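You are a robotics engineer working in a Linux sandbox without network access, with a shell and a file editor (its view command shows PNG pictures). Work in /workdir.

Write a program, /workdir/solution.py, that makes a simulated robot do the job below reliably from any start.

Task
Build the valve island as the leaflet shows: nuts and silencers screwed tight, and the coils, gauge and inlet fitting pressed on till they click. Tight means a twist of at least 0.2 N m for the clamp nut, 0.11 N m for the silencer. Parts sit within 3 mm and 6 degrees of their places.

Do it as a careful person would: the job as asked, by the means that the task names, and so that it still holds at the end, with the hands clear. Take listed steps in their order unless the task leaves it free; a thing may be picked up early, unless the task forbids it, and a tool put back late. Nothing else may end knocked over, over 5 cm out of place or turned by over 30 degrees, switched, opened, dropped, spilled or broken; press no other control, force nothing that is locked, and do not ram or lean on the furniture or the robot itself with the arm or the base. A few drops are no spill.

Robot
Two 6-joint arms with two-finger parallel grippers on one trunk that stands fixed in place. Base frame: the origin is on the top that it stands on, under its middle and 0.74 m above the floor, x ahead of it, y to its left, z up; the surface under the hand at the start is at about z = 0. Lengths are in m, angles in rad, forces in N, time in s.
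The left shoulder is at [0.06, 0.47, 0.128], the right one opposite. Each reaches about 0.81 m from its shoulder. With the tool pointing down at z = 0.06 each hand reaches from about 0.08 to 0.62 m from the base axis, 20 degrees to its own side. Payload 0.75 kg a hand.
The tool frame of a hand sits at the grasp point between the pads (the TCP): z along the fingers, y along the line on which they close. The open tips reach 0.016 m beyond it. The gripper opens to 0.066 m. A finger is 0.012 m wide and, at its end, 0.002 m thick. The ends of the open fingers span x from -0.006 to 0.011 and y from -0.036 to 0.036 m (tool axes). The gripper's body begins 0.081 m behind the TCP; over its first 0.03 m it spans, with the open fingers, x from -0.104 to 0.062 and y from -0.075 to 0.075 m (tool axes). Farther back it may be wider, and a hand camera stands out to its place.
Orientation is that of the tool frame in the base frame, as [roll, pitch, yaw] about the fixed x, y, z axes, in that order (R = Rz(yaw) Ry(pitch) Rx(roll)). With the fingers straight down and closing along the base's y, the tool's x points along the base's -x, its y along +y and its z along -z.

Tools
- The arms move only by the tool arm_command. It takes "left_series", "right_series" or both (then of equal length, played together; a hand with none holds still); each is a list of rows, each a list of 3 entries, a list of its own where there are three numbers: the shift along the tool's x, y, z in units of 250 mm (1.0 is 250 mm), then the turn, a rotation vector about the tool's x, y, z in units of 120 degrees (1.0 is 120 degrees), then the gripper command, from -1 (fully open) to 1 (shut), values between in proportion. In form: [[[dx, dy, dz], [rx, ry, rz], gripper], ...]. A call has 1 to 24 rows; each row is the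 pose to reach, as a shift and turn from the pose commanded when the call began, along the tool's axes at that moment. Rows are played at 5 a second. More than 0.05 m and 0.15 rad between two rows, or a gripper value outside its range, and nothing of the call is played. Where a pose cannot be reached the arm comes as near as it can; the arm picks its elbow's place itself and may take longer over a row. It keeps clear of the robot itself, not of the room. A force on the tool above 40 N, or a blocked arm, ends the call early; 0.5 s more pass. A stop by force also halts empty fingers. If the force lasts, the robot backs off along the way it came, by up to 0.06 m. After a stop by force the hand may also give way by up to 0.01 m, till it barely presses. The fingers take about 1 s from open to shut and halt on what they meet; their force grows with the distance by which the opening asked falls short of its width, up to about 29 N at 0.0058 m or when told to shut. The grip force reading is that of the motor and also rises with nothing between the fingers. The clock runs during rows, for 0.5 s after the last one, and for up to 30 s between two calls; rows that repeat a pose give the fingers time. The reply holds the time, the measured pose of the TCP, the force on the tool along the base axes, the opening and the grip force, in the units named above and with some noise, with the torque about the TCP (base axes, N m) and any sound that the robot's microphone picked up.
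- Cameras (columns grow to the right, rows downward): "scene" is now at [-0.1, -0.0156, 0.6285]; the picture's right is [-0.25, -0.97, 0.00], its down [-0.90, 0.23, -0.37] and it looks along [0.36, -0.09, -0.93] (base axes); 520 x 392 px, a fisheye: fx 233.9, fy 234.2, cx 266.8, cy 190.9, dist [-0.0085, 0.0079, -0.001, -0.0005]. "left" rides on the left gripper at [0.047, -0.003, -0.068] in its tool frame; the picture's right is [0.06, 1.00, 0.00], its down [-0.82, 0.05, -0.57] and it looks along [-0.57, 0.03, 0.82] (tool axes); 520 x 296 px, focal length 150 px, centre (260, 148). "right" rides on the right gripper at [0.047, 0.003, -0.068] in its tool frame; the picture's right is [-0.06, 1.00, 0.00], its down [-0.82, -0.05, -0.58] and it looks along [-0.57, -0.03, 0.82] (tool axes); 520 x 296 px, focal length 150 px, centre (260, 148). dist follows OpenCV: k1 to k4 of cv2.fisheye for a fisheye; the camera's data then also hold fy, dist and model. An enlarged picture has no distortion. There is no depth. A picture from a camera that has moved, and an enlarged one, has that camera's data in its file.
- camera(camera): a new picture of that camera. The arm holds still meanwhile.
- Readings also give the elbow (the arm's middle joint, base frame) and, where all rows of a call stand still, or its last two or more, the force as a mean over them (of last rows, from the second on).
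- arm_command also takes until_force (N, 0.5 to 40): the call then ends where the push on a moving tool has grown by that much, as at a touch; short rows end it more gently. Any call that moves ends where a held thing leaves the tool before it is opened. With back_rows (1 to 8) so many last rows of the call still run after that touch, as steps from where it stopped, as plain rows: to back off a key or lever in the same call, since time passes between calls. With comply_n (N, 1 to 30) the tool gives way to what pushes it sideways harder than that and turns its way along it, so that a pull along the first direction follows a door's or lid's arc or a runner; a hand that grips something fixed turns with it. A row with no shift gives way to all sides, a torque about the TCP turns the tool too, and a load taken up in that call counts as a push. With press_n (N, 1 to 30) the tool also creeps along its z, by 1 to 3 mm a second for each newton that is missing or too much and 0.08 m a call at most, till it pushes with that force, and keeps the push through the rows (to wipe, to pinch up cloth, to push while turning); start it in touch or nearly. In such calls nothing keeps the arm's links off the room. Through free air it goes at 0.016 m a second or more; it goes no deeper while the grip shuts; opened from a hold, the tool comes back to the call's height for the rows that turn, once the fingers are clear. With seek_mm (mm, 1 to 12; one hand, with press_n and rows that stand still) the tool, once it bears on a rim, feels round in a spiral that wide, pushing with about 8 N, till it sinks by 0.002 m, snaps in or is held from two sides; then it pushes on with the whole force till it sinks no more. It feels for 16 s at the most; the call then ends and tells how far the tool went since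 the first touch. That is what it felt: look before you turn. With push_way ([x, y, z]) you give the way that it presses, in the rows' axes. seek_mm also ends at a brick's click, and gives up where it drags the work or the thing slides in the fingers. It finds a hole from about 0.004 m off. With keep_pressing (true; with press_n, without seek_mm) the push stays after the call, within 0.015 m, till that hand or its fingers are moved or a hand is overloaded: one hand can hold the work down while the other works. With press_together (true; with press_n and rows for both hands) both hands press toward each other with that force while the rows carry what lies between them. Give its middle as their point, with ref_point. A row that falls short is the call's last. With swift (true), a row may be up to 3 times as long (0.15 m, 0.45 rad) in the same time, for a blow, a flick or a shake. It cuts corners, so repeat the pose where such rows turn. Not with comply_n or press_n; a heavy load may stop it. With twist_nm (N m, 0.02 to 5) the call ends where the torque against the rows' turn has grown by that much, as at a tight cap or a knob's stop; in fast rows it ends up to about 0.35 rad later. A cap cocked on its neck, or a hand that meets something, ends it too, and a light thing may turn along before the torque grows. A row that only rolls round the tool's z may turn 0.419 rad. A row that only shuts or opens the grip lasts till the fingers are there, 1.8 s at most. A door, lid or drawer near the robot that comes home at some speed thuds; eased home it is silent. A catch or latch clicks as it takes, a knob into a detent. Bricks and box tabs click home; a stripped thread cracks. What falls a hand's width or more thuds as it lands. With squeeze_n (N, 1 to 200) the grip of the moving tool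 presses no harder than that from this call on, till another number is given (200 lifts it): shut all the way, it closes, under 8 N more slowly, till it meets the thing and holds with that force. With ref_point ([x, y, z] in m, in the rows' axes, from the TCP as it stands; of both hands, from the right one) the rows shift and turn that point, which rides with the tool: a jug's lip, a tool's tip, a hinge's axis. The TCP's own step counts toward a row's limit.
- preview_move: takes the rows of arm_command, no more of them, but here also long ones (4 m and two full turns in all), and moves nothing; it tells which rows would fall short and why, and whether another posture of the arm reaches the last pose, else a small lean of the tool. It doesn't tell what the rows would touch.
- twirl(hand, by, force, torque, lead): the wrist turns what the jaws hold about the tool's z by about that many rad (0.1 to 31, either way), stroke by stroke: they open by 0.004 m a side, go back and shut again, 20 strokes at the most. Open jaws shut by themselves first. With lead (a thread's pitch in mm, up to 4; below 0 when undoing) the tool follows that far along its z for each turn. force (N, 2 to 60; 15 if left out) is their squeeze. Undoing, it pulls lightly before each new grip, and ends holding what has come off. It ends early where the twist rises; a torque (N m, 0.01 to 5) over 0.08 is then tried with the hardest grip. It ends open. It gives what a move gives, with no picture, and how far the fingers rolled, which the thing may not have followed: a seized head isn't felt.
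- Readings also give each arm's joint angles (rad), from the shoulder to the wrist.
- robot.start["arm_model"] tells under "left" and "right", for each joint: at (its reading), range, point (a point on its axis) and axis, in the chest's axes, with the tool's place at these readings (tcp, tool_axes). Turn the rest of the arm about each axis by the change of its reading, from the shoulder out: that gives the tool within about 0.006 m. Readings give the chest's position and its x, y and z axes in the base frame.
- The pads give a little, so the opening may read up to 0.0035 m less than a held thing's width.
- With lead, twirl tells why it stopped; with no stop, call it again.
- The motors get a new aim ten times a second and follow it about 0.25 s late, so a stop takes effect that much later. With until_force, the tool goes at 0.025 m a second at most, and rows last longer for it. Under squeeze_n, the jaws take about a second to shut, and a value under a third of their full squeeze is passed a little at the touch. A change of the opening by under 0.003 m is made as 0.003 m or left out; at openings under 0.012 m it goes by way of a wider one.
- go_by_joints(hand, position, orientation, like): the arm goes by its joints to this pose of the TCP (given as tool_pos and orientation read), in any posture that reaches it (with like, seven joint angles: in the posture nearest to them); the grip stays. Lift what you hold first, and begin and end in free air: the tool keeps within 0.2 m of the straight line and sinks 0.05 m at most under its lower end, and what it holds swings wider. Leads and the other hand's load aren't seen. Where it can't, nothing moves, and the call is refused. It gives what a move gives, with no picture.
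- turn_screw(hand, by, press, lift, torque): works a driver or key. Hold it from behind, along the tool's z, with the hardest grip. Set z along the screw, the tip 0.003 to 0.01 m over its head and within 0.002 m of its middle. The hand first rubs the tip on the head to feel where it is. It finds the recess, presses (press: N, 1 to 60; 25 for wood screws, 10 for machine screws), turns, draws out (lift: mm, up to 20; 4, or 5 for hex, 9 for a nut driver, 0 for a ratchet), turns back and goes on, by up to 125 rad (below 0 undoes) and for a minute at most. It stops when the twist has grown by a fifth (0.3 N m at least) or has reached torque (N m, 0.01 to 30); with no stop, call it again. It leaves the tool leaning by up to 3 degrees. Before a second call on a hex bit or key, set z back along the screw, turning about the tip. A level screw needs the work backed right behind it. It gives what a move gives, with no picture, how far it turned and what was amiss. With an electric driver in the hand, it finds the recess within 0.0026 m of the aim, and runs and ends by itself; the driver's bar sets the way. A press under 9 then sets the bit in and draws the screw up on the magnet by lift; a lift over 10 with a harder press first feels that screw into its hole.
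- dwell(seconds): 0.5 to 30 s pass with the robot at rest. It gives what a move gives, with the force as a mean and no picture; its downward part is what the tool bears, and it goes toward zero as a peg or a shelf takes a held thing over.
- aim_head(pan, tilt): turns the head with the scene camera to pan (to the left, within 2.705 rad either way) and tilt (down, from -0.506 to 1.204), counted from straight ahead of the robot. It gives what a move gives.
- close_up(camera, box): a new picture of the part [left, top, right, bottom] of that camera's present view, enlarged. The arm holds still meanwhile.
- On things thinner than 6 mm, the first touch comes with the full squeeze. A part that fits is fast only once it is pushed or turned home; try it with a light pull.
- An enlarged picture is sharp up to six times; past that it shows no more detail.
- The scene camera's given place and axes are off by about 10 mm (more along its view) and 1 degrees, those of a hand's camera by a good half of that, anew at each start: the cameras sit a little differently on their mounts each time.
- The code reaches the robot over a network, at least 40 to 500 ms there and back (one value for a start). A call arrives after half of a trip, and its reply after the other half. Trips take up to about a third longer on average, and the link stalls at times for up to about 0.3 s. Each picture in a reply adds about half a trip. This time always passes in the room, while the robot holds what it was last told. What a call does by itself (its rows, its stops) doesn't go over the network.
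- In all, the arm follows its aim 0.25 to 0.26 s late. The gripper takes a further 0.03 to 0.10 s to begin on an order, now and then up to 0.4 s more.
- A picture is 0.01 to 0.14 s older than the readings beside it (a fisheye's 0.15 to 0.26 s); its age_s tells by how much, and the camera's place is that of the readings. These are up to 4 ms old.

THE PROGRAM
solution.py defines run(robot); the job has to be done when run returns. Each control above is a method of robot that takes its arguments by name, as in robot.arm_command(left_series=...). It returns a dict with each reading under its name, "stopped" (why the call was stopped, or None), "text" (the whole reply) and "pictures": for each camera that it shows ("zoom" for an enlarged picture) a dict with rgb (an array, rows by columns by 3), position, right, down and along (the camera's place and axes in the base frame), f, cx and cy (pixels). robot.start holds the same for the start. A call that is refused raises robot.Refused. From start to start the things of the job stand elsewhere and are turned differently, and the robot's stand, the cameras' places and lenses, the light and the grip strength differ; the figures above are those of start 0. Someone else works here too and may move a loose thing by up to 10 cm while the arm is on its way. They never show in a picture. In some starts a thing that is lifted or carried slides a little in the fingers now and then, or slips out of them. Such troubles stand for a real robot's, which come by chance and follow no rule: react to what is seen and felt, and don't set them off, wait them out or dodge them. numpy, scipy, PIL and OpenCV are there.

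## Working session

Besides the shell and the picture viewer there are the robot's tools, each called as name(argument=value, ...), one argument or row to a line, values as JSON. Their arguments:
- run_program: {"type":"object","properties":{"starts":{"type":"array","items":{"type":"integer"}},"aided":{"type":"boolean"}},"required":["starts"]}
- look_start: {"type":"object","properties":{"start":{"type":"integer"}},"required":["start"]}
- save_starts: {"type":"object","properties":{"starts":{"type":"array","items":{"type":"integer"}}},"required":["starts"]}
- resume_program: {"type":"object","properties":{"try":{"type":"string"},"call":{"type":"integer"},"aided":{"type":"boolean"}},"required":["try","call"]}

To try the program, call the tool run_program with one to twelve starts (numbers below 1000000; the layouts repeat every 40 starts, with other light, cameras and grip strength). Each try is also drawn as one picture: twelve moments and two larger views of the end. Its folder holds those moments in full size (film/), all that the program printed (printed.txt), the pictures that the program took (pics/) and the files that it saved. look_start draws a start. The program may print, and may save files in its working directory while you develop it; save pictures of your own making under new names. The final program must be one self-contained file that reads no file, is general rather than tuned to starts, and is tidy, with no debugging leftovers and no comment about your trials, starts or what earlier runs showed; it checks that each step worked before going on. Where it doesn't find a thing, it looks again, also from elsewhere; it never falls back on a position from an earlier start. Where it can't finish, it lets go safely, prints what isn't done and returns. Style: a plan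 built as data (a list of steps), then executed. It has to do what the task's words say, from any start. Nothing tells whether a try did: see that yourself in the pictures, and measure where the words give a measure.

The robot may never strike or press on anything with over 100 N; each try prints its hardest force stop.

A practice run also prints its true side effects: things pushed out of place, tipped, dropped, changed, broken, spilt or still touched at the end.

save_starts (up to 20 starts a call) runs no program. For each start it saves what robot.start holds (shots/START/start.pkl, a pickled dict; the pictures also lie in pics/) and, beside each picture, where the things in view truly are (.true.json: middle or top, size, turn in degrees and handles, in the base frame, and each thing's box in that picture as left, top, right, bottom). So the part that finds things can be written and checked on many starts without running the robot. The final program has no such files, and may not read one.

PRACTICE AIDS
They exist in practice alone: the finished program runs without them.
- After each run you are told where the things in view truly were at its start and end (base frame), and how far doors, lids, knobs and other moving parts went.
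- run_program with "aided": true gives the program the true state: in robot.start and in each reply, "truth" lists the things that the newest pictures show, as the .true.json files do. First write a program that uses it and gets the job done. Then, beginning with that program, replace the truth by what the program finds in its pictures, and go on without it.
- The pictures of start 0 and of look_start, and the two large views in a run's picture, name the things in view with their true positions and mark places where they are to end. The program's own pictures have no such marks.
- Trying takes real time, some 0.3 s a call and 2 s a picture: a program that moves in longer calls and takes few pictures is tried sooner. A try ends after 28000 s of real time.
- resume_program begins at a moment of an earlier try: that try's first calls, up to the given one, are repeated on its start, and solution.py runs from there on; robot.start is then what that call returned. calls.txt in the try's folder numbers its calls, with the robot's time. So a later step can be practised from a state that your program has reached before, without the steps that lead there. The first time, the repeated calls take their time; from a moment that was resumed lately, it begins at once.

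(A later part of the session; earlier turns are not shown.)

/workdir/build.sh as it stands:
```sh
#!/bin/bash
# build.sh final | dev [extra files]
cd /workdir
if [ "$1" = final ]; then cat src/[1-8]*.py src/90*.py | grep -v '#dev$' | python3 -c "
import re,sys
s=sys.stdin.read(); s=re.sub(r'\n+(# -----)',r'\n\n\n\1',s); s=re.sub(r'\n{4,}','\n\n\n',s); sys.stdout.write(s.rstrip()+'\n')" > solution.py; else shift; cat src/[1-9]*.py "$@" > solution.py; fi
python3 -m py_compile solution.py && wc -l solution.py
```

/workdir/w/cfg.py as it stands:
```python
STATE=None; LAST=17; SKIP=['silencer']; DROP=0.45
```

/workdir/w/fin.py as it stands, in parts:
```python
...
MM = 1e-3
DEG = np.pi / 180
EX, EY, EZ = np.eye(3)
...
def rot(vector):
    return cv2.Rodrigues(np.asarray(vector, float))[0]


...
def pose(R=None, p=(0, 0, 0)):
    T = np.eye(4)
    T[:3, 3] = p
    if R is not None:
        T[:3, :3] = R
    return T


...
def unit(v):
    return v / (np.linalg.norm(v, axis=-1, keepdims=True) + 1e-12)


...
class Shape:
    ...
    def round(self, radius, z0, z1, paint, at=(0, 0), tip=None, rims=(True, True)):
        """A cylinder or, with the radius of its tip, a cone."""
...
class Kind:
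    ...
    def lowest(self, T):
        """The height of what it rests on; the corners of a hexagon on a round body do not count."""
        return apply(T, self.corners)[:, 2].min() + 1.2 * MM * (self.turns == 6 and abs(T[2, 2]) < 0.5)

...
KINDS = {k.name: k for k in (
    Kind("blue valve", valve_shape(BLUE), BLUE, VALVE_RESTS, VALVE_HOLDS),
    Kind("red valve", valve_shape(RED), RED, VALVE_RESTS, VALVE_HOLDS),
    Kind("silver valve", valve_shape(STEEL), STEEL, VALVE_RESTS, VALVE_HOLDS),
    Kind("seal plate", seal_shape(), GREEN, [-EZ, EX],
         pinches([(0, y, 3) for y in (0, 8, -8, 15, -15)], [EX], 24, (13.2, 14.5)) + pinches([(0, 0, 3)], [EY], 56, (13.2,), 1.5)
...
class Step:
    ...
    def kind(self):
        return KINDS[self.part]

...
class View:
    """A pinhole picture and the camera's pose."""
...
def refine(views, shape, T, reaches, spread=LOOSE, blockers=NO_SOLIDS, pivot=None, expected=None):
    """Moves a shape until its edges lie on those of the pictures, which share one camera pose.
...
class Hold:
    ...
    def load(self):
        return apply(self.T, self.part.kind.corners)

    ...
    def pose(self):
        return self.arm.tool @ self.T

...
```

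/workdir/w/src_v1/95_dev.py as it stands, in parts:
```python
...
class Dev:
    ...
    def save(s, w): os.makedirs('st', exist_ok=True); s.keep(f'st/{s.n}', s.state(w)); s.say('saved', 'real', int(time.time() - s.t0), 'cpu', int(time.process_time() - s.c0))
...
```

View /workdir/runs/046_start123/film.png

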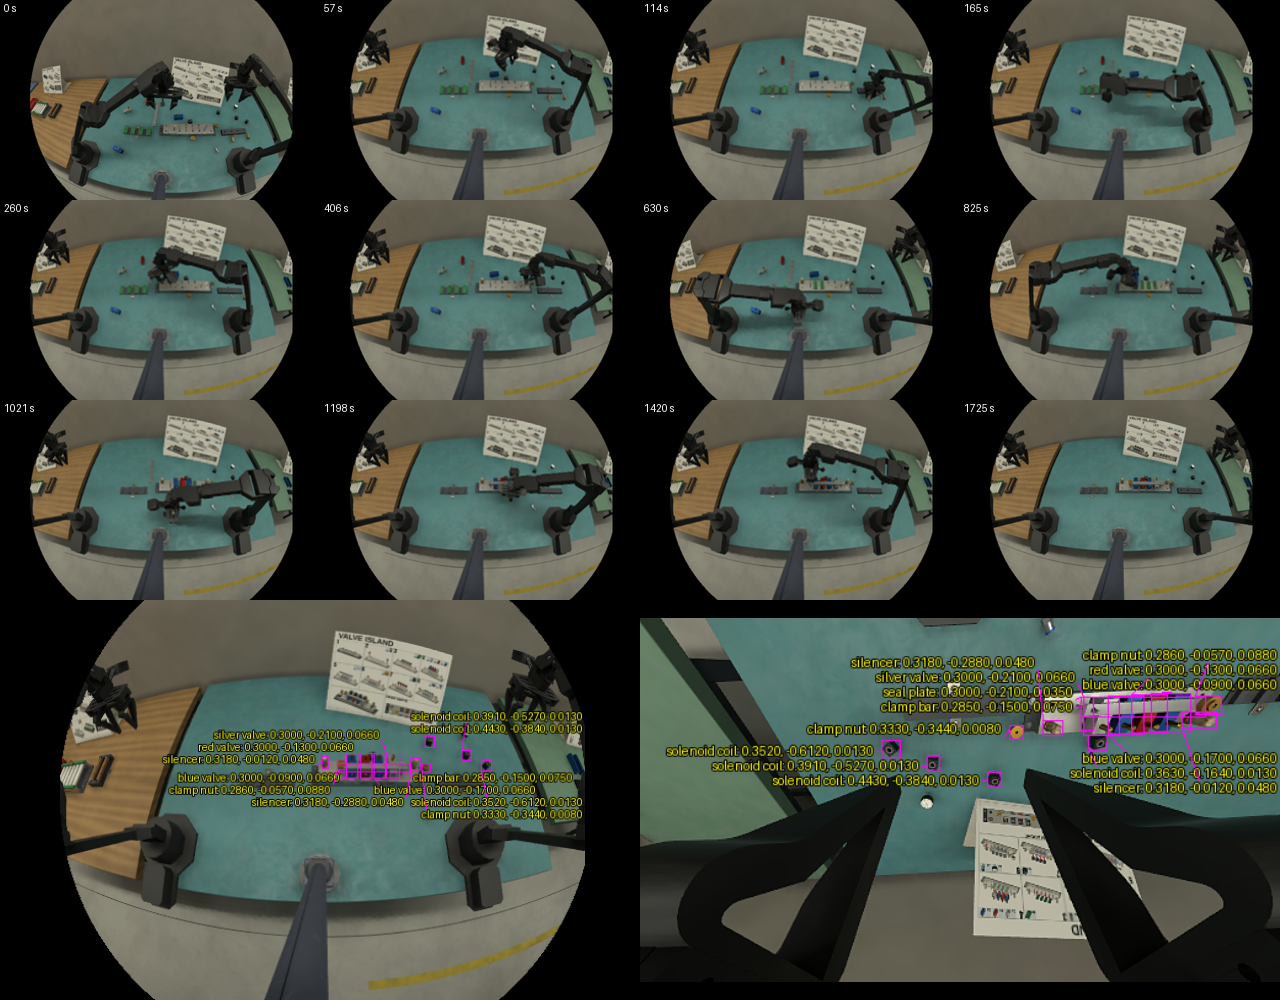

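```bash
cd /workdir; sed -n 260,612p src/85_worker.py
```

```text
            if distance < 6 * MM and angle < 8 * DEG and slant < MOST_SLANT[step.finish if spot.final else None]:
                break
        return spot

    def next_spot(self, step):
        """Where to take the held part; back to where it came from if nothing can be done with this hold."""
        hold = self.hold
        try:
            return plan_hop(self.arms, self.bench, hold.part, step, self.banned, hold=hold).spot
        except Setback:
            self.banned.append((hold.arm, hold.origin))
            return self.former_spot()

    def former_spot(self):
        hold, kind = self.hold, self.hold.part.kind
        T = hold.origin @ hold.T
        return Spot(shift(z=max(kind.lowest(hold.part.T) - kind.lowest(T), 0)) @ T)

    def look_at_load(self, spot):
        hold = self.hold
        view = hold.arm.look(np.vstack([apply(hold.pose, hold.part.kind.corners), ball(spot.T[:3, 3] + EZ * spot.slide, 0.045)]))
        self.sight_held(hold.arm, view, hold, borne=self.height_over(spot.T) < spot.slide + 3 * MM)
        return view

    def seat_in(self, view, spot, step):
        """The spot as this picture has it; a part whose turn does not matter keeps the turn that it has."""
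        hold = self.hold
        manifold = self.sight_island(hold.arm, view, spot.T[:3, 3], moved_solids(hold.part.kind.shape.solid, hold.pose))
        seat = manifold @ inv(self.bench.manifold) @ spot.T
        if step.finish == "screw" or not spot.final:
            seat[:3, :3] = swing(hold.pose[:3, 2], seat[:3, 2]) @ hold.pose[:3, :3]
        DEV.say("off", DEV.mmdeg(inv(seat) @ hold.pose))  #dev
        return seat

    def hover(self, seat, height):
        hold, T = self.hold, self.goal_for(shift(z=height) @ seat)
        if abs((hold.arm.tool - T)[2, 3]) > 3 * MM:
            hold.arm.line(T, 0.15, hold=4)
        n = DEV.n  #dev
        yaw = min(0.6 * MM / hold.part.kind.radius, 1.5 * DEG)
        hold.arm.settle(T, hold.T[:3, 3], across=0.65 * MM, along=3 * MM, yaw=yaw, tries=4)
        DEV.say("settled", DEV.n - n, DEV.mmdeg(inv(seat) @ hold.pose))  #dev
        self.check_hold()

    def lower(self, seat, height, stride=2.5 * MM):
        """Lowers the held part by steps toward a height over its seat, until it is borne; returns its height."""
        hold, arm = self.hold, self.hold.arm
        start, way = shift(*(seat - hold.pose)[:2, 3]) @ arm.tool, max(self.height_over(seat) - height, 0)
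        for depth in np.linspace(0, way, int(np.ceil(way / stride)) + 1)[1:]:
            stopped = arm.line(shift(z=-depth) @ start, 0.08, hold=1, free=False)["stopped"]
            lag = (arm.tool - start)[2, 3] + depth
            DEV.say("lowered", lag / MM, DEV.mmdeg(inv(seat) @ hold.pose), arm.force)  #dev
            self.check_hold()
            if stopped or lag > 3.5 * MM or lag > 1.5 * MM and arm.force[2] > 5:
                break
        return self.height_over(seat)

    def height_over(self, seat):
        return (self.hold.pose - seat)[2, 3]

    def ends_over(self, seat):
        holes = np.array(self.hold.part.kind.eyelets)
        return (apply(self.hold.pose, holes) - apply(seat, holes))[:, 2]

    def push(self, arm, forces):
        """Presses down harder and harder until a click is heard, and eases off."""
        start = arm.tool
        for force in forces:
            if not self.link.clicked:
                arm.bear_down(start, force)
        arm.bear_down(start, 0)

    def put_down(self, spot):
        self.hold.arm.line(self.goal_for(shift(z=FALLS[-1] / 2) @ spot.T), 0.15, hold=1, free=False)
        self.lower(spot.T, -6 * MM)
        return spot.T

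    def insert(self, spot, step):
        """Sets the held part into its port or onto its pins as far as it slides; returns its seat."""
        hold, view = self.hold, self.view
        for attempt in range(3):
            self.hover(self.seat_in(view, spot, step), spot.slide + 6.5 * MM)
            seat = self.seat_in(self.look_at_load(spot), spot, step)
            self.hover(seat, spot.slide + 4 * MM)
            if step.kind.eyelets:
                lengthwise = (-0.8, -3.3, 2.7)[attempt] * MM * hold.arm.tool[:2, 0]     # the way in which the camera judges worst
                found = self.sway_on(spot, shift(*lengthwise) @ seat, spot.slide, SWAYS)
            else:
                found = self.feel_in(spot, step, seat, gently=step.kind.slim and attempt < 2)
            if found is not None:
                return found
            self.draw_off(self.goal_for(shift(z=spot.slide + 0.018) @ seat))
            before, view = hold.T, self.look_at_load(spot)
            if before[:3, 2] @ hold.T[:3, 2] < np.cos(12 * DEG):
                break
        raise Setback(f"the {step.part} does not go in")

    def draw_off(self, T):
        """Lifts the held part off its spot; one that jams on the way is left there."""
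        hold = self.hold
        hold.arm.line(T, 0.15, hold=2, free=False)
        self.check_hold()
        if (T - hold.arm.tool)[2, 3] > 6 * MM and hold.arm.force[2] < -10:
            hold.arm.line(shift(z=-6 * MM) @ hold.arm.tool, 0.15, hold=1, free=False)
            self.release()
            raise Setback(f"the {hold.part.kind.name} has jammed")

    def feel_in(self, spot, step, seat, gently):
        """Lowers the part and, if it is borne too early, feels round for the way in; returns its seat if it is in."""
        hold, arm = self.hold, self.hold.arm
        if self.enters(spot, step, seat, 1.1 * MM):
            return seat
        if gently:
            self.spiral(spot, seat)
        else:
            arm.play([arm.aim] * 2, press_n=8, seek_mm=4, push_way=arm.downward)
        arm.play([shift(z=-depth * MM) @ arm.aim for depth in range(1, 13)], until_force=1)
        felt = shift(*(hold.pose - seat)[:2, 3]) @ seat
        DEV.say("FELT", DEV.mmdeg(inv(seat) @ hold.pose))  #dev
        return felt if gap(felt, seat)[0] < 4.5 * MM and self.enters(spot, step, felt, 1.8 * MM) else None

    def spiral(self, spot, seat):
        """Leads the part round its port in widening circles, with a light push, until it sinks."""
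        arm, turns = self.hold.arm, np.arange(21) * 0.9
        arm.resume()
        middle = shift(*(seat - self.hold.pose)[:2, 3]) @ arm.read
        for radii, force in (((0.3, 1.2), 2), ((1.2, 2.0), 2), ((2.0, 2.8), 2), ((1.8, 0.4), 4)):
            middle[2, 3], radii = arm.read[2, 3], np.linspace(*radii, len(turns)) * MM
            aims = [shift(r * np.cos(turn), r * np.sin(turn)) @ middle for r, turn in zip(radii, turns)]
            arm.play(aims + [middle] * 3, press_n=force, push_way=arm.downward)
            DEV.say("spiral", DEV.mmdeg(inv(seat) @ self.hold.pose), arm.force)  #dev
            if self.height_over(seat) < spot.slide - 2.2 * MM:
                break

    def sway_on(self, spot, seat, level, sways):
        """Brings a long part on both its studs a little way below a level; returns its seat if it got there.

        The part tips in the fingers where one end is borne, so each end that is still high sways until it drops.
        """
        hold, kind, below = self.hold, self.hold.part.kind, level - 6.5 * MM
        for sway in sways:
            high, goals = self.ends_over(seat) > level - 3 * MM, []
            top = np.clip(self.ends_over(seat) + 1.5 * MM * high, below, level + 2.5 * MM)
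            for k, share in enumerate(np.r_[np.linspace(0, 0.55, 16), 0.7, 0.85, 1]):
                swayed = sway * (share < 1) * np.array([np.sin(k * 2.4) * high.all(), np.cos(k * 2.4), 0])
                ends = apply(seat, kind.eyelets + np.outer(high, swayed)) + np.outer(top + (below - top) * share, EZ)
                R = swing(seat[:3, 0], unit(ends[1] - ends[0])) @ seat[:3, :3]
                goals.append(self.goal_for(pose(R, ends.mean(0) - R @ kind.centre)))
            hold.arm.run(list(hold.arm.solve(np.array(goals))), 0.1, hold=1, free=False)
            self.lower(seat, below)
            DEV.say("swayed", level / MM, high, DEV.mmdeg(inv(seat) @ hold.pose), hold.arm.force)  #dev
            self.look_at_load(spot)
            DEV.say("ends", (self.ends_over(seat) - level) / MM, DEV.mmdeg(inv(seat) @ hold.pose), DEV.true("bar", seat[:3, 3]))  #dev
            if self.ends_over(seat).max() < level - 3 * MM:
                return seat
        return None

    def enters(self, spot, step, seat, slack):
        """Lowers the part and tells whether it goes in: by its depth or, where a thread stops it early, by a look."""
        if self.lower(seat, spot.slide - 8 * MM) < spot.slide - 4.5 * MM and not (step.thread and step.in_port):
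            return True
        return step.thread > 0 and norm(self.seen_offset(spot, step, seat)[:2]) < slack

    def seen_offset(self, spot, step, seat):
        """How far from its seat a new picture shows the held part."""
        view = self.look_at_load(spot)
        with contextlib.suppress(Setback):
            seat = self.seat_in(view, spot, step)
        return (self.hold.pose - seat)[:3, 3]

    def stands_in(self, spot, step):
        """Whether the held part was taken up from its own port, stud or pins."""
        offset = inv(spot.T) @ self.hold.part.T
        round_part = step.kind.turns > 4
        return (norm(offset[:2, 3]) < 3.5 * MM and offset[2, 2] > np.cos(8 * DEG)
                and offset[2, 3] < spot.slide + (3 if round_part else -4) * MM and (round_part or offset[0, 0] > np.cos(10 * DEG)))

    def may_turn(self, spot, step):
        """Whether the hand has room to give its turn to a part that is in its place."""
        hold, around = self.hold, Surroundings(self.bench)
        start, end = hold.arm.joints, hold.arm.solve(self.goal_for(spot.T))
        poses = [shift(z=spot.slide / 2) @ hold.arm.tool_at(q) for q in np.linspace(start, end, 12)]
        return step.finish != "press" or all(min(around.finger_room(T, hold.width), around.palm_room(T)) > MM for T in poses)

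    def turn_in_place(self, spot, step):
        """Gives its turn to a part that is in its place already; returns its seat."""
        hold = self.hold
        hold.spot, seat = None, hold.arm.drift @ spot.T
        seat[:2, 3] = hold.pose[:2, 3]
        if step.finish == "press":
            self.look_at_load(spot)
            self.square_up(seat)
        return seat

    def square_up(self, seat, most=2 * np.pi):
        """Turns the held part, where it stands, to agree with its seat."""
        arm = self.hold.arm
        q = arm.solve(self.goal_for(pose(seat[:3, :3], self.hold.pose[:3, 3])))
        if np.abs(q - arm.joints).max() < most:
            arm.run([q], 0.7, hold=1, free=False)

    # -- making fast

    def bed(self, spot, step, seat):
        """Lowers the held part until it is borne; returns how high over its seat a look then shows it."""
        self.lower(seat, 3 * MM, 6 * MM)
        self.lower(seat, -6 * MM)
        offset = self.seen_offset(spot, step, seat)
        if step.kind.eyelets:       # once it is on both studs it stays there: it would jam if it were lifted
            if self.ends_over(seat).max() < spot.slide - 2 * MM or self.sway_on(spot, seat, spot.slide, SWAYS) is not None:
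                return self.height_over(seat)
        elif norm(offset[:2]) < 3.5 * MM and offset[2] < spot.slide - 2 * MM:
            return offset[2]
        raise Setback(f"the {step.part} does not go down to its seat")

    def lay(self, spot, step, seat):
        """Lets go of the part at its seat; one that sticks on the way is first swayed or pressed down."""
        hold, height = self.hold, self.bed(spot, step, seat)
        for force in (16, 24):
            if height > 3.5 * MM and step.kind.eyelets:
                felt = shift(*(hold.pose - seat)[:2, 3]) @ seat
                self.sway_on(spot, felt, height, SWAYS[:2])
                height = self.lower(felt, -3 * MM)
            elif height > 3 * MM and not step.kind.eyelets:
                self.push(hold.arm, [force])
                height = self.seen_offset(spot, step, seat)[2]
        self.release()

    def press(self, spot, step, seat):
        """Presses the part home in the grip and, unless it has clicked and stays so, with the fingertips on its top."""
        hold, arm, link = self.hold, self.hold.arm, self.link
        if hold.part.fast and not link.clicked:     # it was pressed before, and nothing was heard
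            link.clicked = self.is_fast()
        self.bed(spot, step, seat)
        seat = step.kind.nearest(seat, hold.pose)
        if step.kind.turns > 4 and abs(rotvec(inv(seat) @ hold.pose)[2]) > 2 * DEG:
            self.square_up(seat, most=0.7)
        hold.part.fast = True
        top = np.r_[seat[:2, 3], apply(hold.pose, 2 * step.kind.centre)[2]]
        if not step.kind.slim:
            self.push(arm, PRESSES[:-1])
        self.release()
        if not link.clicked:
            T = shift(*(top - apply(arm.tool, FINGERTIPS))) @ arm.tool
            arm.set_grip(hold.width / 2)
            arm.line(shift(z=6 * MM) @ T, 0.3, hold=2)
            arm.settle(shift(z=6 * MM) @ T, FINGERTIPS, across=0.8 * MM, along=2.5 * MM, yaw=1, tries=2)
            arm.line(shift(z=-2 * MM) @ T, 0.08, hold=2, free=False)
            DEV.say("touch", DEV.mmdeg(inv(T) @ arm.tool), arm.force)  #dev
            self.push(arm, PRESSES)
            arm.line(shift(z=0.04) @ arm.tool, 0.3, free=False)
        if not link.clicked:
            raise Setback(f"the {step.part} did not click")

    def is_fast(self):
        """Tries the held part with a light pull."""
        arm = self.hold.arm
        aim, height = arm.aim, arm.tool[2, 3]
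        arm.line(shift(z=0.0065) @ arm.tool, 0.2, hold=1, free=False)
        fast = arm.tool[2, 3] - height < 3 * MM and arm.force[2] < -8 and self.hold.kept
        DEV.say("pulled", (arm.tool[2, 3] - height) / MM, arm.force)  #dev
        arm.play([aim] * 2)
        return fast

    def roll(self, by, sink=0.0, rest=0, **options):
        """Turns the hand about the axis of the held part while it sinks by so much."""
        arm, axis = self.hold.arm, shift(*self.hold.T[:2, 3])
        count = int(abs(by) * np.clip(norm(axis[:3, 3]) / (0.9 * MM), 1 / 0.4, 1 / 0.14)) + 1     # only a pure roll may be fast
        aims = [arm.aim @ axis @ spin(by * k / count) @ shift(z=sink * k / count) @ inv(axis) for k in range(1, count + 1)]
        return arm.play(aims + aims[-1:] * rest, **options)

    def screw(self, spot, step, seat):
        """Turns the part stroke by stroke, with the hand following the thread down, until it is tight."""
        hold, arm, part = self.hold, self.hold.arm, self.hold.part
        axis, margin = apply(hold.pose, EZ * inv(hold.T)[2, 3]), 0.13
        lowest = seat[2, 3] + spot.slide * step.in_port + FINGERTIPS[2] + 6 * MM
        if axis[2] < lowest - 2 * MM:       # the part has slid up between the fingers
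            axis[2] = lowest
            self.regrip(axis, firmly=False)
        for _ in range(20):
            start = arm.joints[5]
            by = min(STROKE_END - start, 2 * np.pi * step.turns - part.turned)
            stopped = self.roll(by, PITCH * by / (2 * np.pi), twist_nm=step.torque)["stopped"]
            part.turned += arm.joints[5] - start
            axis[2] = max(axis[2] - PITCH * (arm.joints[5] - start) / (2 * np.pi), lowest)
            self.log("turned", part.turned, seat)  #dev
            self.check_hold()
            if not part.fast and (by > 1.5 or stopped):
                if not self.is_fast():
                    raise Setback(f"the thread of the {step.part} has not caught")
                part.fast = True
            if part.turned > 2 * np.pi * (step.turns - 0.1) or stopped and self.tighten(step.torque + margin):
                return self.release()
            margin = max(margin - 0.015 * bool(stopped), 0.07)
            self.regrip(axis, firmly=bool(stopped))
            self.log("back", part.turned, seat)  #dev
        raise Setback(f"the {step.part} does not get tight")

    def regrip(self, axis, firmly):
        """Opens, turns back and takes hold at a point of the part's axis; for a firm twist, with the middle of the pads."""
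        hold, arm = self.hold, self.hold.arm
        arm.set_grip(hold.width + 0.012)
        hold.T[:2, 3] = 0
        if axis[2] - arm.tool[2, 3] > 1.5 * MM:
            arm.line(pose(arm.tool[:3, :3], axis), 0.2, hold=1)
        else:
            arm.play([shift(*(0.7 * (axis - arm.tool[:3, 3]))) @ arm.aim])
        self.roll((-1.5 if firmly else -STROKE_END) - arm.joints[5])
        if firmly:
            hold.T[0, 3] = PAD_MIDDLE
            arm.settle(shift(*(axis - apply(arm.tool, EX * PAD_MIDDLE))) @ arm.tool, across=0.8 * MM, along=1.5 * MM, yaw=1, tries=2)
        arm.set_grip(0.0)
        self.check_hold()

    def log(self, tag, turned, seat):  #dev
        arm = self.hold.arm; r = self.link.readings  #dev
        DEV.say(tag, turned, (arm.tool - seat)[:3, 3] / MM, "j6", arm.joints[5], "lag", (arm.joints_of(arm.aim) - arm.joints)[5] * 1e3, "tq", float(np.dot(r[arm.side + "_wrist_torque"], arm.read[:3, 2])), r[arm.side + "_ft_force"], arm.opening / MM)  #dev

    def tighten(self, torque):
        """Turns on in small steps; tells whether the twist reaches a torque before the stroke ends or the fingers slide."""
        hold, arm, twists = self.hold, self.hold.arm, [0.0] * 3
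        start = hold.pose
        while len(twists) < 33 and arm.joints[5] < 2.95 and norm((hold.pose - start)[:2, 3]) < 2.5 * MM:
            self.roll(0.035, rest=1)
            twists.append(arm.twist)
            self.log("tighten", 0, start)  #dev
            if np.mean(twists[-3:]) > torque:
                return True
            if len(twists) > 8 and max(twists[-6:]) < 0.1:
                break
        return False

    def release(self):
        """Lets go and lifts the hand off."""
        hold, arm = self.hold, self.hold.arm
        hold.part.T, self.hold = hold.part.kind.face_up(hold.pose), None
        opening = Surroundings(self.bench).widest(arm.tool, hold.width, (6, 4, 3, 2))
        self.bench.loose.append(hold.part)
        arm.set_grip(opening)
        arm.line(shift(z=0.055) @ arm.tool, 0.3, free=False)

    def confirm(self, arm, part, step):
        """Looks whether the part sits at its place, and books it as installed if so."""
        kind, seat = part.kind, self.bench.manifold @ step.T
        self.review(arm, part, step)
        offset = inv(seat) @ kind.nearest(part.T, seat)
        DEV.say("RESULT", step.part, DEV.mmdeg(shift(*-kind.centre) @ offset @ shift(*kind.centre)), DEV.true(part.kind.name, part.middle))  #dev
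        error = apply(offset, kind.centre) - kind.centre - EZ * max(step.thread * MM - step.turns * PITCH, 0)
        angle = np.arccos(min(offset[2, 2], 1)) if step.thread else norm(rotvec(offset))
        if norm(error[:2]) > (3 if step.finish == "lay" else 6) * MM or abs(error[2]) > 3.2 * MM or angle > 5 * DEG:
            raise Setback(f"the {step.part} does not sit at its place")
        self.bench.loose.remove(part)
        self.bench.installed.append(Part(kind, step.T))
```

```bash
cd /workdir; ls runs/046_start123; ls runs/046_start123/pics | wc -l; ls runs/046_start123/pics | grep png | tail -90 | tr '\n' ' '; head -3 runs/046_start123/calls.txt; tail -5 runs/046_start123/calls.txt | cut -c1-300
```

```text
calls.txt
film
film.png
pics
printed.txt
solution.py
346
438_zoom.png 455_zoom.png 456_left.png 472_zoom.png 488_zoom.png 496_zoom.png 500_zoom.png 512_zoom.png 516_zoom.png 553_zoom.png 554_left.png 577_zoom.png 590_zoom.png 596_zoom.png 602_zoom.png 611_zoom.png 615_zoom.png 619_zoom.png 627_zoom.png 628_left.png 632_zoom.png 633_left.png 649_zoom.png 650_left.png 654_zoom.png 656_zoom.png 664_zoom.png 671_zoom.png 679_zoom.png 683_zoom.png 690_zoom.png 691_right.png 698_zoom.png 703_zoom.png 712_zoom.png 716_zoom.png 731_zoom.png 744_zoom.png 758_zoom.png 769_zoom.png 772_zoom.png 783_zoom.png 784_right.png 788_zoom.png 795_zoom.png 796_zoom.png 797_zoom.png 798_left.png 809_zoom.png 810_zoom.png 811_zoom.png 816_zoom.png 817_zoom.png 828_zoom.png 829_zoom.png 837_zoom.png 838_zoom.png 846_zoom.png 847_zoom.png 853_zoom.png 854_zoom.png 860_zoom.png 863_zoom.png 864_right.png 876_scene.png 877_zoom.png 878_zoom.png 879_zoom.png 880_zoom.png 881_zoom.png 882_zoom.png 883_zoom.png 884_zoom.png 887_zoom.png 895_zoom.png 900_zoom.png 918_zoom.png 920_zoom.png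 925_zoom.png 939_zoom.png 943_zoom.png 949_zoom.png 965_zoom.png 966_right.png 972_zoom.png 973_right.png 987_zoom.png 988_right.png 994_zoom.png 995_right.png 1 3.9 s arm_command
2 5.7 s arm_command
3 7.0 s aim_head
1113 1713.1 s arm_command
1114 1714.4 s arm_command
1115 1714.5 s close_up
1116 1721.2 s arm_command
1117 1725.0 s arm_command
```

```bash
cd /workdir; cat w/res.py; cat b.sh; cd runs/046_start123/pics; python3 - <<'E'
from PIL import Image, ImageDraw
import glob,re
fs=sorted([f for f in glob.glob('*_zoom.png') if int(f.split('_')[0])>=860 and not 877<=int(f.split('_')[0])<=884], key=lambda f:int(f.split('_')[0]))
print(fs)
fs=fs[:30]
W=Image.new('RGB',(390*4,222*((len(fs)+3)//4)))
for k,f in enumerate(fs):
    i=Image.open(f).convert('RGB').resize((390,222)); ImageDraw.Draw(i).text((2,2),f,fill=(255,255,0)); W.paste(i,((k%4)*390,(k//4)*222))
W.save('/workdir/w/c.png')
E
```

```text
FROM=globals().get('FROM')
def work(worker):
    global MOST_TRIES
    MOST_TRIES=8; broken=False
    for k in range(getattr(DEV,'step',0),len(PLAN)):
        step=PLAN[k]
        if step.part in SKIP or broken and k<18: continue
        DEV.say("STEP",k,step.part)
        if not worker.install(step):
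            print("not done:", step.part); DEV.say("FAILED",k,step.part); worker.stand_down(); broken=broken or 2<=k<=10
        DEV.step=k+1; DEV.save(worker)
        if k>=LAST: break
    worker.stand_down(); DEV.say("END"); verdict(worker)
def run(robot):
  try:
    if STATE: w=DEV.load(robot,STATE)
    elif FROM is not None:
        robot.start['pictures']={c:robot.camera(camera=c)['pictures'][c] for c in ('left','right','scene')}
        w=Worker(robot); DEV.step=FROM; w.bench.installed=[Part(s.kind,s.T) for s in PLAN[:FROM] if not s.again]
        for a in w.arms: a.set_grip(FULL_OPENING); a.line(shift(z=max(0.15-a.tool[2,3],.005))@a.tool)
        w.prepare(); DEV.save(w)
    else: w=Worker(robot); w.prepare(); DEV.save(w)
    work(w)
  except Exception: DEV.say("CRASH",traceback.format_exc()); print(traceback.format_exc())
def verdict(w):
    M=w.bench.manifold; whole=w.link.picture("scene"); seen={}
    for x in (-.14,-.07,0,.07,.14):
        uv=fisheye_pixels(whole,apply(inv(w.head_correction)@M,cuboid((x-.035,x+.035),(-.035,.035),(0,.05))))
        r=w.link.call("close_up",camera="scene",box=[float(v) for v in (*uv.min(0),*uv.max(0))]); T=r.get('truth') or []
        for t in (T.get('things',[]) if isinstance(T,dict) else T): seen[(t['name'],*t['centre'])]=t
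    if not seen: return
    yaw=90*round(np.arctan2(M[1,0],M[0,0])/DEG/90); R=rot(EZ*yaw*DEG); rows=[]
    for s in PLAN:
        if s.again: continue
        c=R@apply(s.T,s.kind.centre); L=[t for t in seen.values() if s.part in t['name'] and norm(np.subtract(t['centre'],c+M[:3,3]))<.025]
        rows.append((s,c,min(L,key=lambda t:norm(np.subtract(t['centre'],c+M[:3,3]))) if L else None))
    if not any(t for s,c,t in rows): return
    o=np.median([np.subtract(t['centre'],c) for s,c,t in rows if t],0); o[2]=.032; out=[]; worst=[0,0]
    for s,c,t in rows:
        if not t: out.append(s.part+':?'); continue
        e=(np.subtract(t['centre'],c)-o)*1e3; per=360/(1 if s.kind.dial else s.kind.turns); a=(t['yaw']-yaw-s.yaw+per/2)%per-per/2
        if s.thread: a=0
        if norm(e)>1.9 or abs(a)>3 or t['tilt']>3 and t['tilt']<177 or s.finish=='press' and s.kind.turns>4: out.append(f"{s.part}:{np.round(e).astype(int)} y{a:.0f} t{t['tilt']}")
    DEV.say("VERDICT",'; '.join(out))
DROP=globals().get('DROP',0)
if DROP:
    _travel=Observer.travel; _dropped=set()
    def _dropping_travel(self,arm,T,load=NO_LOAD):
        k=getattr(DEV,'step',0)
        if self.hold is not None and len(load) and k not in _dropped and not self.hold.part.fast:
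            _dropped.add(k); rng=np.random.default_rng([k,int(abs(self.bench.manifold[1,3])*1e6)])
            if rng.random()<DROP:
                for other in self.arms:
                    if other is not arm: self.park(other)
                stops=safe_way(arm,self.bench,T,load); n=max(1,int(round(len(stops)*rng.uniform(.35,1.05))))
                arm.run(stops[:n]); DEV.say("DROPPED",self.hold.part.kind.name,(inv(self.bench.manifold)@self.hold.pose)[:3,3]/MM)
                arm.set_grip(self.hold.width+0.008); arm.set_grip(0.0); raise Setback("test drop")
        return _travel(self,arm,T,load)
    Observer.travel=_dropping_travel
#!/bin/bash
# b.sh [RUN CALL [LAST [SKIP]]]
cd /workdir; if [ -n "$1" -a "$1" != - ]; then d=$(ls -d runs/$1* | head -1); echo "STATE='/workdir/$d/st/$2.pkl'"; else echo "STATE=None"; fi > w/cfg.py
echo "LAST=${3:-99}; SKIP='$4'.split(',')" >> w/cfg.py; ./build.sh dev w/cfg.py w/res.py; date
['860_zoom.png', '863_zoom.png', '887_zoom.png', '895_zoom.png', '900_zoom.png', '918_zoom.png', '920_zoom.png', '925_zoom.png', '939_zoom.png', '943_zoom.png', '949_zoom.png', '965_zoom.png', '972_zoom.png', '987_zoom.png', '994_zoom.png', '1009_zoom.png', '1014_zoom.png', '1023_zoom.png', '1033_zoom.png', '1037_zoom.png', '1049_zoom.png', '1057_zoom.png', '1066_zoom.png', '1079_zoom.png', '1088_zoom.png', '1091_zoom.png', '1099_zoom.png', '1111_zoom.png', '1117_zoom.png', '1131_zoom.png', '1133_zoom.png', '1146_zoom.png', '1150_zoom.png', '1162_zoom.png', '1166_zoom.png', '1178_zoom.png']
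```

View /workdir/w/c.png

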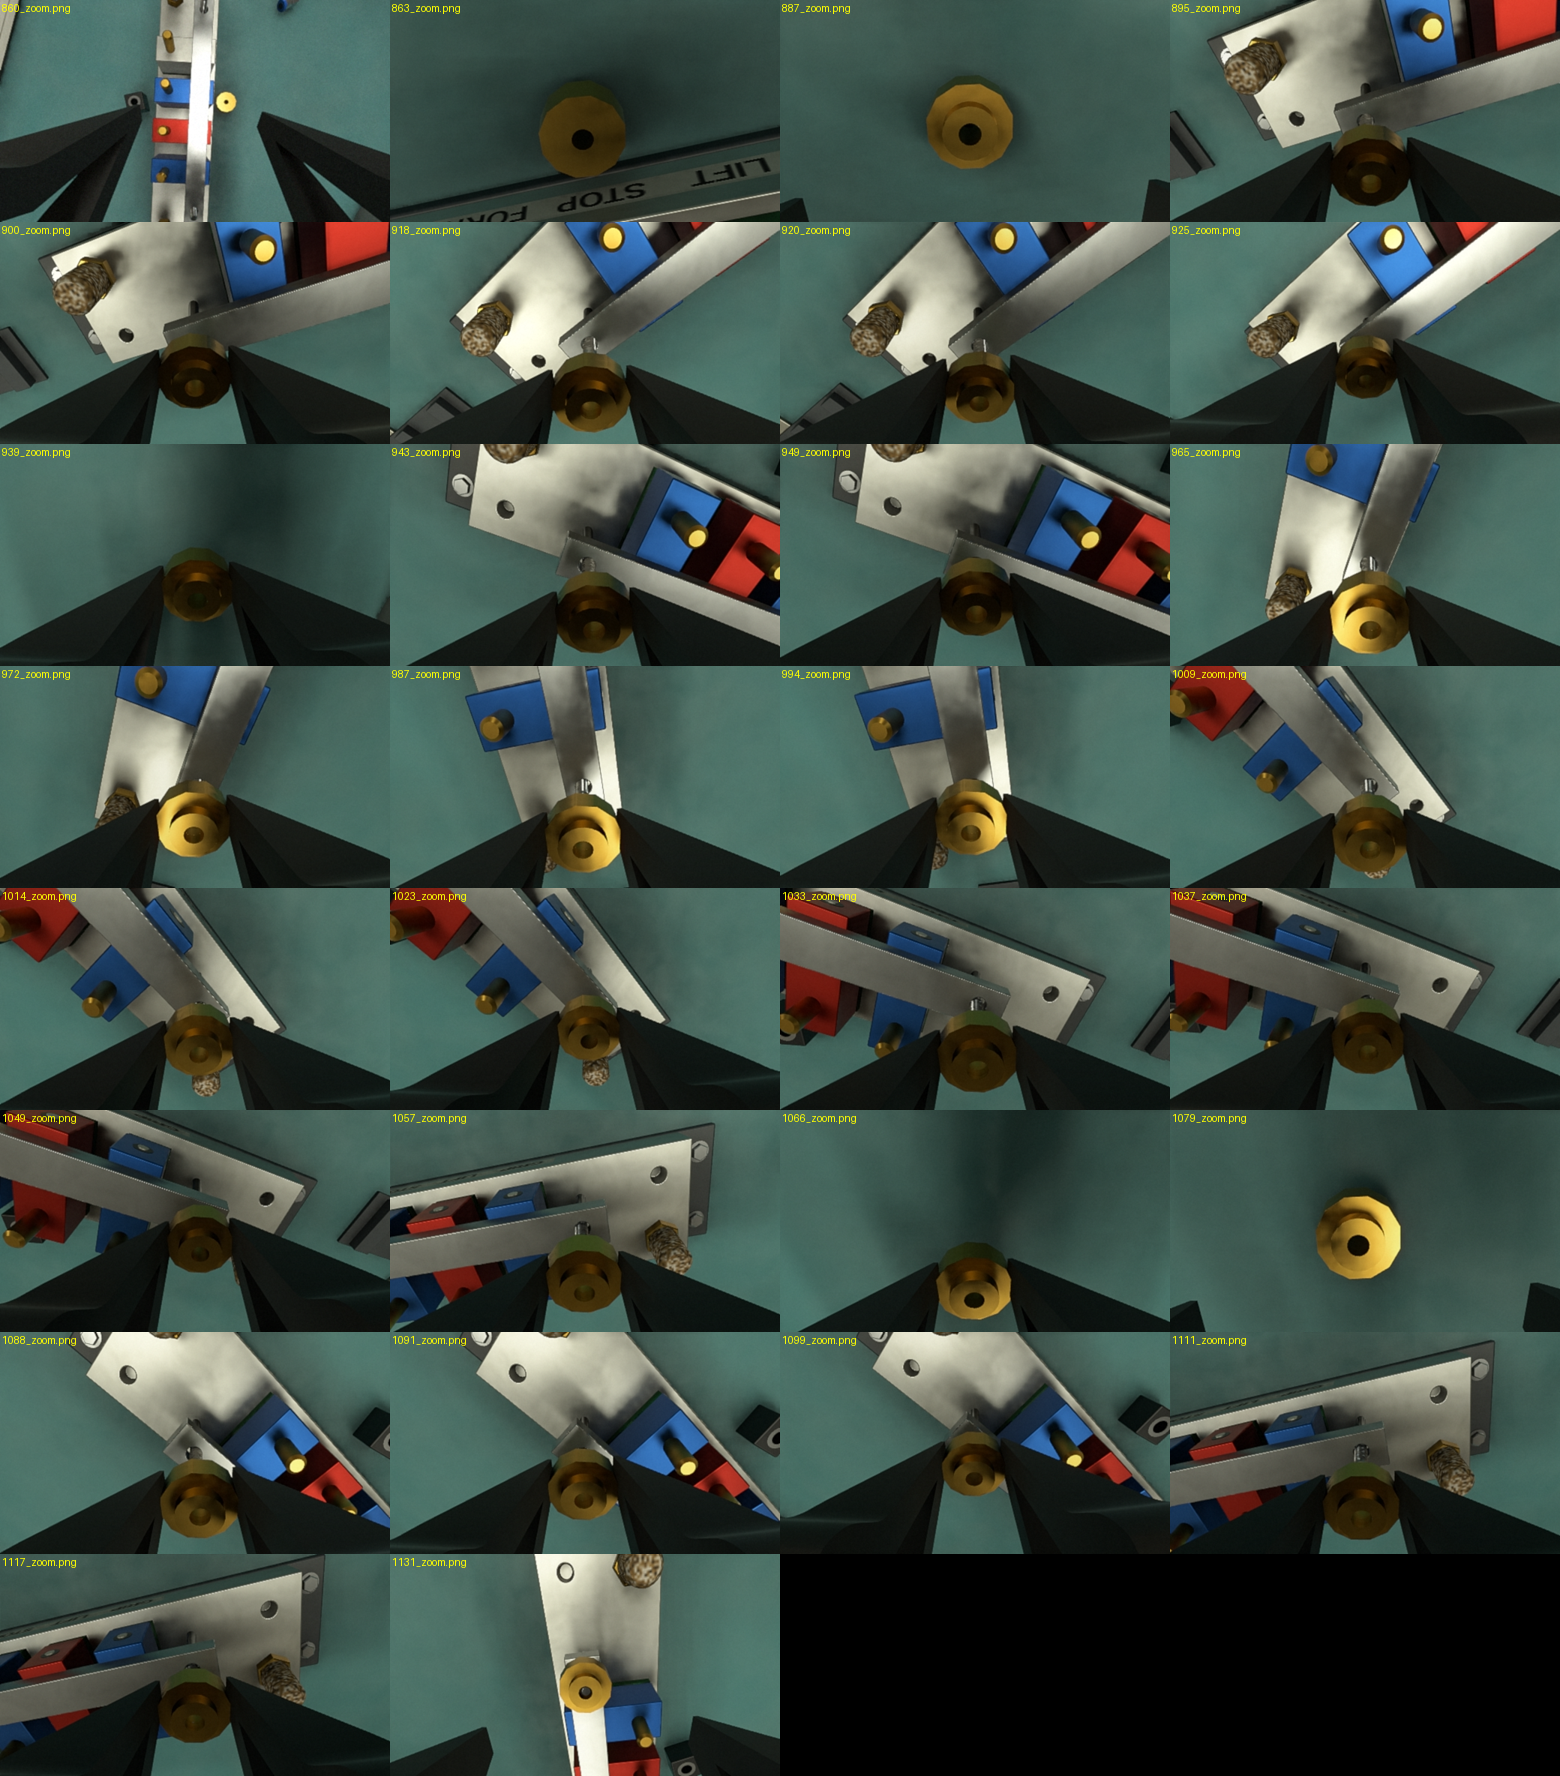

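```bash
cd /workdir; cat runs/046_start123/pics/887_zoom.json | head -40; cat > w/flip.py <<'E'
import sys,pickle,glob,json
from PIL import Image
exec(open('/workdir/w/fin.py').read())
np.set_printoptions(precision=2,suppress=True)
def recs(p):
    with open(p,'rb') as f:
        while True:
            try: yield pickle.load(f)
            except EOFError: return
spread = [0.02, 0.02, 3 * MM, 2 * DEG, 2 * DEG, 1]
def both(view,kind,T0,blockers):
    out=[]
    up=pose(rot(EX*np.pi),2*kind.centre)
    for T in (T0, T0@up):
        f=refine([view],kind.shape,T,(3,2,1.2,0.6),spread,blockers,kind.centre); out.append((round(float(f.score),2),round(float(f.edges),2),int(f.seen),int(f.seen*(f.edges-.5)), round(float(kind.lowest(f.T)/MM),1)))
    return out
name=sys.argv[1]; kind=KINDS[name]
for p in sorted(glob.glob('/workdir/runs/04[0-5]*/raw.pkl')+glob.glob('/workdir/runs/03[4-9]*/raw.pkl')):
  for r in recs(p):
    if r['tag']=='part' and r['kind']==name and r['score']>.4:
        v=r['views'][0]; view=View(cv2.imdecode(v[0],1).astype(np.float32),v[1],v[2],v[3])
        print(p.split('/')[3],r['n'],'z %.2f'%r['T'][2,2],'facing %.2f'%(r['T'][:3,2]@unit(view.eye-r['T'][:3,3])),both(view,kind,r['T'],r['blockers'].astype(float)))
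E
cp solution.py w/fin.py; python3 w/flip.py "clamp nut" > w/flip_nut.txt; wc -l w/flip_nut.txt; grep 045_ w/flip_nut.txt; grep -v 045_ w/flip_nut.txt | head -30
```

```text
{"position": [0.166, -0.2408, 0.1534], "right": [-0.3799, 0.925, 0.0099], "down": [0.7736, 0.3118, 0.5517], "along": [0.5072, 0.2173, -0.834], "f": 660.1, "cx": 254.7, "cy": 351.4, "age_s": 0.037}116 w/flip_nut.txt
045_start109 525 z 1.00 facing 0.95 [(0.82, 0.77, 139, 37, 1.8), (0.59, 0.46, 191, -6, 6.6)]
045_start109 583 z 1.00 facing 0.95 [(0.82, 0.77, 139, 37, 1.0), (0.59, 0.46, 191, -7, 5.8)]
045_start109 821 z 0.00 facing -0.40 [(0.85, 0.83, 175, 57, -0.2), (0.44, 0.23, 168, -45, -0.6)]
045_start109 1111 z -0.00 facing 0.19 [(0.79, 0.77, 124, 33, 1.5), (0.34, 0.24, 124, -31, 0.6)]
045_start109 1183 z 1.00 facing 0.95 [(0.82, 0.77, 139, 37, 0.6), (0.58, 0.46, 191, -7, 5.3)]
045_start110 1069 z 1.00 facing 0.96 [(0.86, 0.83, 139, 45, -0.1), (0.61, 0.49, 188, -2, 5.3)]
045_start110 1163 z 1.00 facing 0.92 [(0.81, 0.76, 144, 37, -0.4), (0.6, 0.48, 195, -3, 4.4)]
045_start110 1183 z 1.00 facing 0.96 [(0.84, 0.79, 139, 41, -0.2), (0.62, 0.51, 188, 1, 4.8)]
045_start116 1590 z 1.00 facing 0.95 [(0.83, 0.79, 139, 40, 1.5), (0.6, 0.49, 192, -2, 6.1)]
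045_start116 1651 z 1.00 facing 0.96 [(0.89, 0.89, 139, 54, 2.3), (0.64, 0.56, 192, 10, 7.0)]
045_start116 1677 z 1.00 facing 0.95 [(0.85, 0.82, 139, 45, 1.9), (0.61, 0.51, 192, 1, 6.7)]
045_start117 1198 z 1.00 facing 0.95 [(0.82, 0.77, 139, 37, 0.6), (0.62, 0.51, 191, 2, 5.3)]
045_start117 1255 z 1.00 facing 0.95 [(0.87, 0.86, 144, 52, 1.2), (0.64, 0.55, 187, 9, 6.0)]
045_start117 1281 z 1.00 facing 0.95 [(0.85, 0.82, 135, 43, 1.5), (0.61, 0.5, 191, 0, 6.4)]
045_start118 642 z 1.00 facing 0.96 [(0.84, 0.78, 139, 38, -0.1), (0.61, 0.49, 192, -2, 4.7)]
045_start118 707 z 1.00 facing 0.96 [(0.86, 0.83, 139, 45, -0.1), (0.62, 0.52, 191, 4, 4.7)]
045_start118 730 z 1.00 facing 0.96 [(0.77, 0.81, 139, 42, 1.0), (0.54, 0.48, 183, -2, 6.1)]
045_start119 530 z 1.00 facing 0.95 [(0.82, 0.78, 139, 39, 0.1), (0.6, 0.48, 187, -4, 4.9)]
045_start119 672 z 0.00 facing 0.35 [(0.75, 0.73, 173, 40, -2.1), (0.48, 0.31, 177, -33, -3.2)]
045_start119 851 z -0.00 facing 0.20 [(0.81, 0.77, 124, 33, 0.2), (0.36, 0.22, 124, -34, -0.1)]
045_start119 871 z 1.00 facing 0.96 [(0.81, 0.73, 139, 32, 1.3), (0.58, 0.45, 192, -9, 6.0)]
045_start119 897 z 1.00 facing 0.96 [(0.82, 0.77, 139, 37, 1.3), (0.6, 0.49, 187, -2, 6.2)]
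045_start119 957 z 1.00 facing 0.95 [(0.86, 0.83, 144, 47, 0.9), (0.63, 0.53, 187, 6, 5.6)]
034_start32 2055 z 1.00 facing 0.94 [(0.87, 0.88, 139, 53, 1.3), (0.63, 0.54, 191, 8, 6.2)]
034_start32 2118 z 1.00 facing 0.95 [(0.84, 0.8, 139, 41, 2.0), (0.6, 0.49, 191, -2, 6.7)]
034_start33 587 z 1.00 facing 0.96 [(0.83, 0.79, 139, 39, 1.0), (0.61, 0.5, 192, 0, 5.5)]
034_start33 653 z 1.00 facing 0.95 [(0.86, 0.84, 139, 47, 1.0), (0.61, 0.51, 191, 1, 5.8)]
034_start35 1051 z 1.00 facing 0.96 [(0.86, 0.81, 130, 40, 1.6), (0.58, 0.45, 178, -8, 6.5)]
034_start35 1109 z 1.00 facing 0.95 [(0.83, 0.8, 144, 42, 1.6), (0.61, 0.51, 191, 1, 6.4)]
034_start36 1240 z 1.00 facing 0.96 [(0.8, 0.74, 139, 33, 1.3), (0.58, 0.46, 192, -8, 6.1)]
034_start36 1303 z 1.00 facing 0.95 [(0.86, 0.84, 139, 47, 1.8), (0.62, 0.52, 191, 3, 6.6)]
034_start37 960 z 1.00 facing 0.95 [(0.81, 0.76, 139, 35, 1.1), (0.6, 0.49, 191, -2, 5.8)]
034_start37 1018 z 1.00 facing 0.96 [(0.83, 0.78, 139, 39, 1.0), (0.6, 0.48, 192, -3, 5.9)]
034_start38 566 z 1.00 facing 0.96 [(0.85, 0.8, 139, 42, 0.9), (0.61, 0.5, 183, 0, 5.8)]
034_start38 584 z 1.00 facing 0.96 [(0.83, 0.76, 134, 35, 0.7), (0.6, 0.47, 188, -4, 5.7)]
034_start38 644 z 1.00 facing 0.96 [(0.85, 0.81, 139, 43, 0.3), (0.62, 0.5, 192, 0, 4.9)]
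034_start39 892 z 1.00 facing 0.96 [(0.85, 0.83, 139, 45, 0.2), (0.6, 0.48, 187, -3, 5.4)]
034_start39 948 z 1.00 facing 0.96 [(0.85, 0.82, 144, 46, 1.3), (0.63, 0.55, 187, 9, 6.0)]
034_start58 618 z 1.00 facing 0.97 [(0.84, 0.78, 134, 38, 0.9), (0.6, 0.48, 188, -4, 5.7)]
034_start58 671 z 1.00 facing 0.97 [(0.85, 0.78, 134, 38, 0.7), (0.61, 0.49, 184, -2, 5.4)]
034_start58 692 z 1.00 facing 0.94 [(0.84, 0.8, 139, 42, 0.8), (0.61, 0.5, 191, 0, 5.6)]
034_start65 1228 z 1.00 facing 0.95 [(0.83, 0.78, 139, 39, 1.0), (0.6, 0.48, 191, -3, 5.6)]
034_start65 1290 z 1.00 facing 0.96 [(0.85, 0.82, 136, 44, 1.2), (0.62, 0.53, 183, 5, 6.1)]
034_start67 732 z 1.00 facing 0.84 [(0.85, 0.81, 144, 44, -3.3), (0.64, 0.52, 195, 3, 1.5)]
034_start67 765 z 1.00 facing 0.95 [(0.84, 0.8, 144, 43, 1.0), (0.61, 0.5, 197, 0, 5.7)]
034_start67 824 z 1.00 facing 0.95 [(0.84, 0.8, 139, 41, 1.2), (0.6, 0.48, 191, -4, 6.0)]
034_start68 865 z 1.00 facing 0.96 [(0.83, 0.75, 134, 33, 2.0), (0.61, 0.47, 188, -5, 6.7)]
034_start68 886 z 1.00 facing 0.96 [(0.86, 0.84, 139, 46, 0.4), (0.6, 0.48, 188, -3, 5.6)]
034_start68 944 z 1.00 facing 0.96 [(0.85, 0.82, 139, 44, 1.9), (0.62, 0.5, 188, 0, 7.0)]
037_start80 1012 z 1.00 facing 0.96 [(0.85, 0.81, 139, 43, 0.9), (0.6, 0.49, 183, -2, 5.7)]
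037_start80 1069 z 1.00 facing 0.95 [(0.84, 0.81, 144, 44, -0.1), (0.61, 0.51, 196, 2, 4.6)]
037_start81 981 z 1.00 facing 0.95 [(0.82, 0.78, 139, 39, 0.9), (0.6, 0.48, 191, -3, 5.7)]
037_start81 1041 z 1.00 facing 0.96 [(0.85, 0.81, 139, 43, 0.6), (0.61, 0.5, 191, 0, 5.4)]
```

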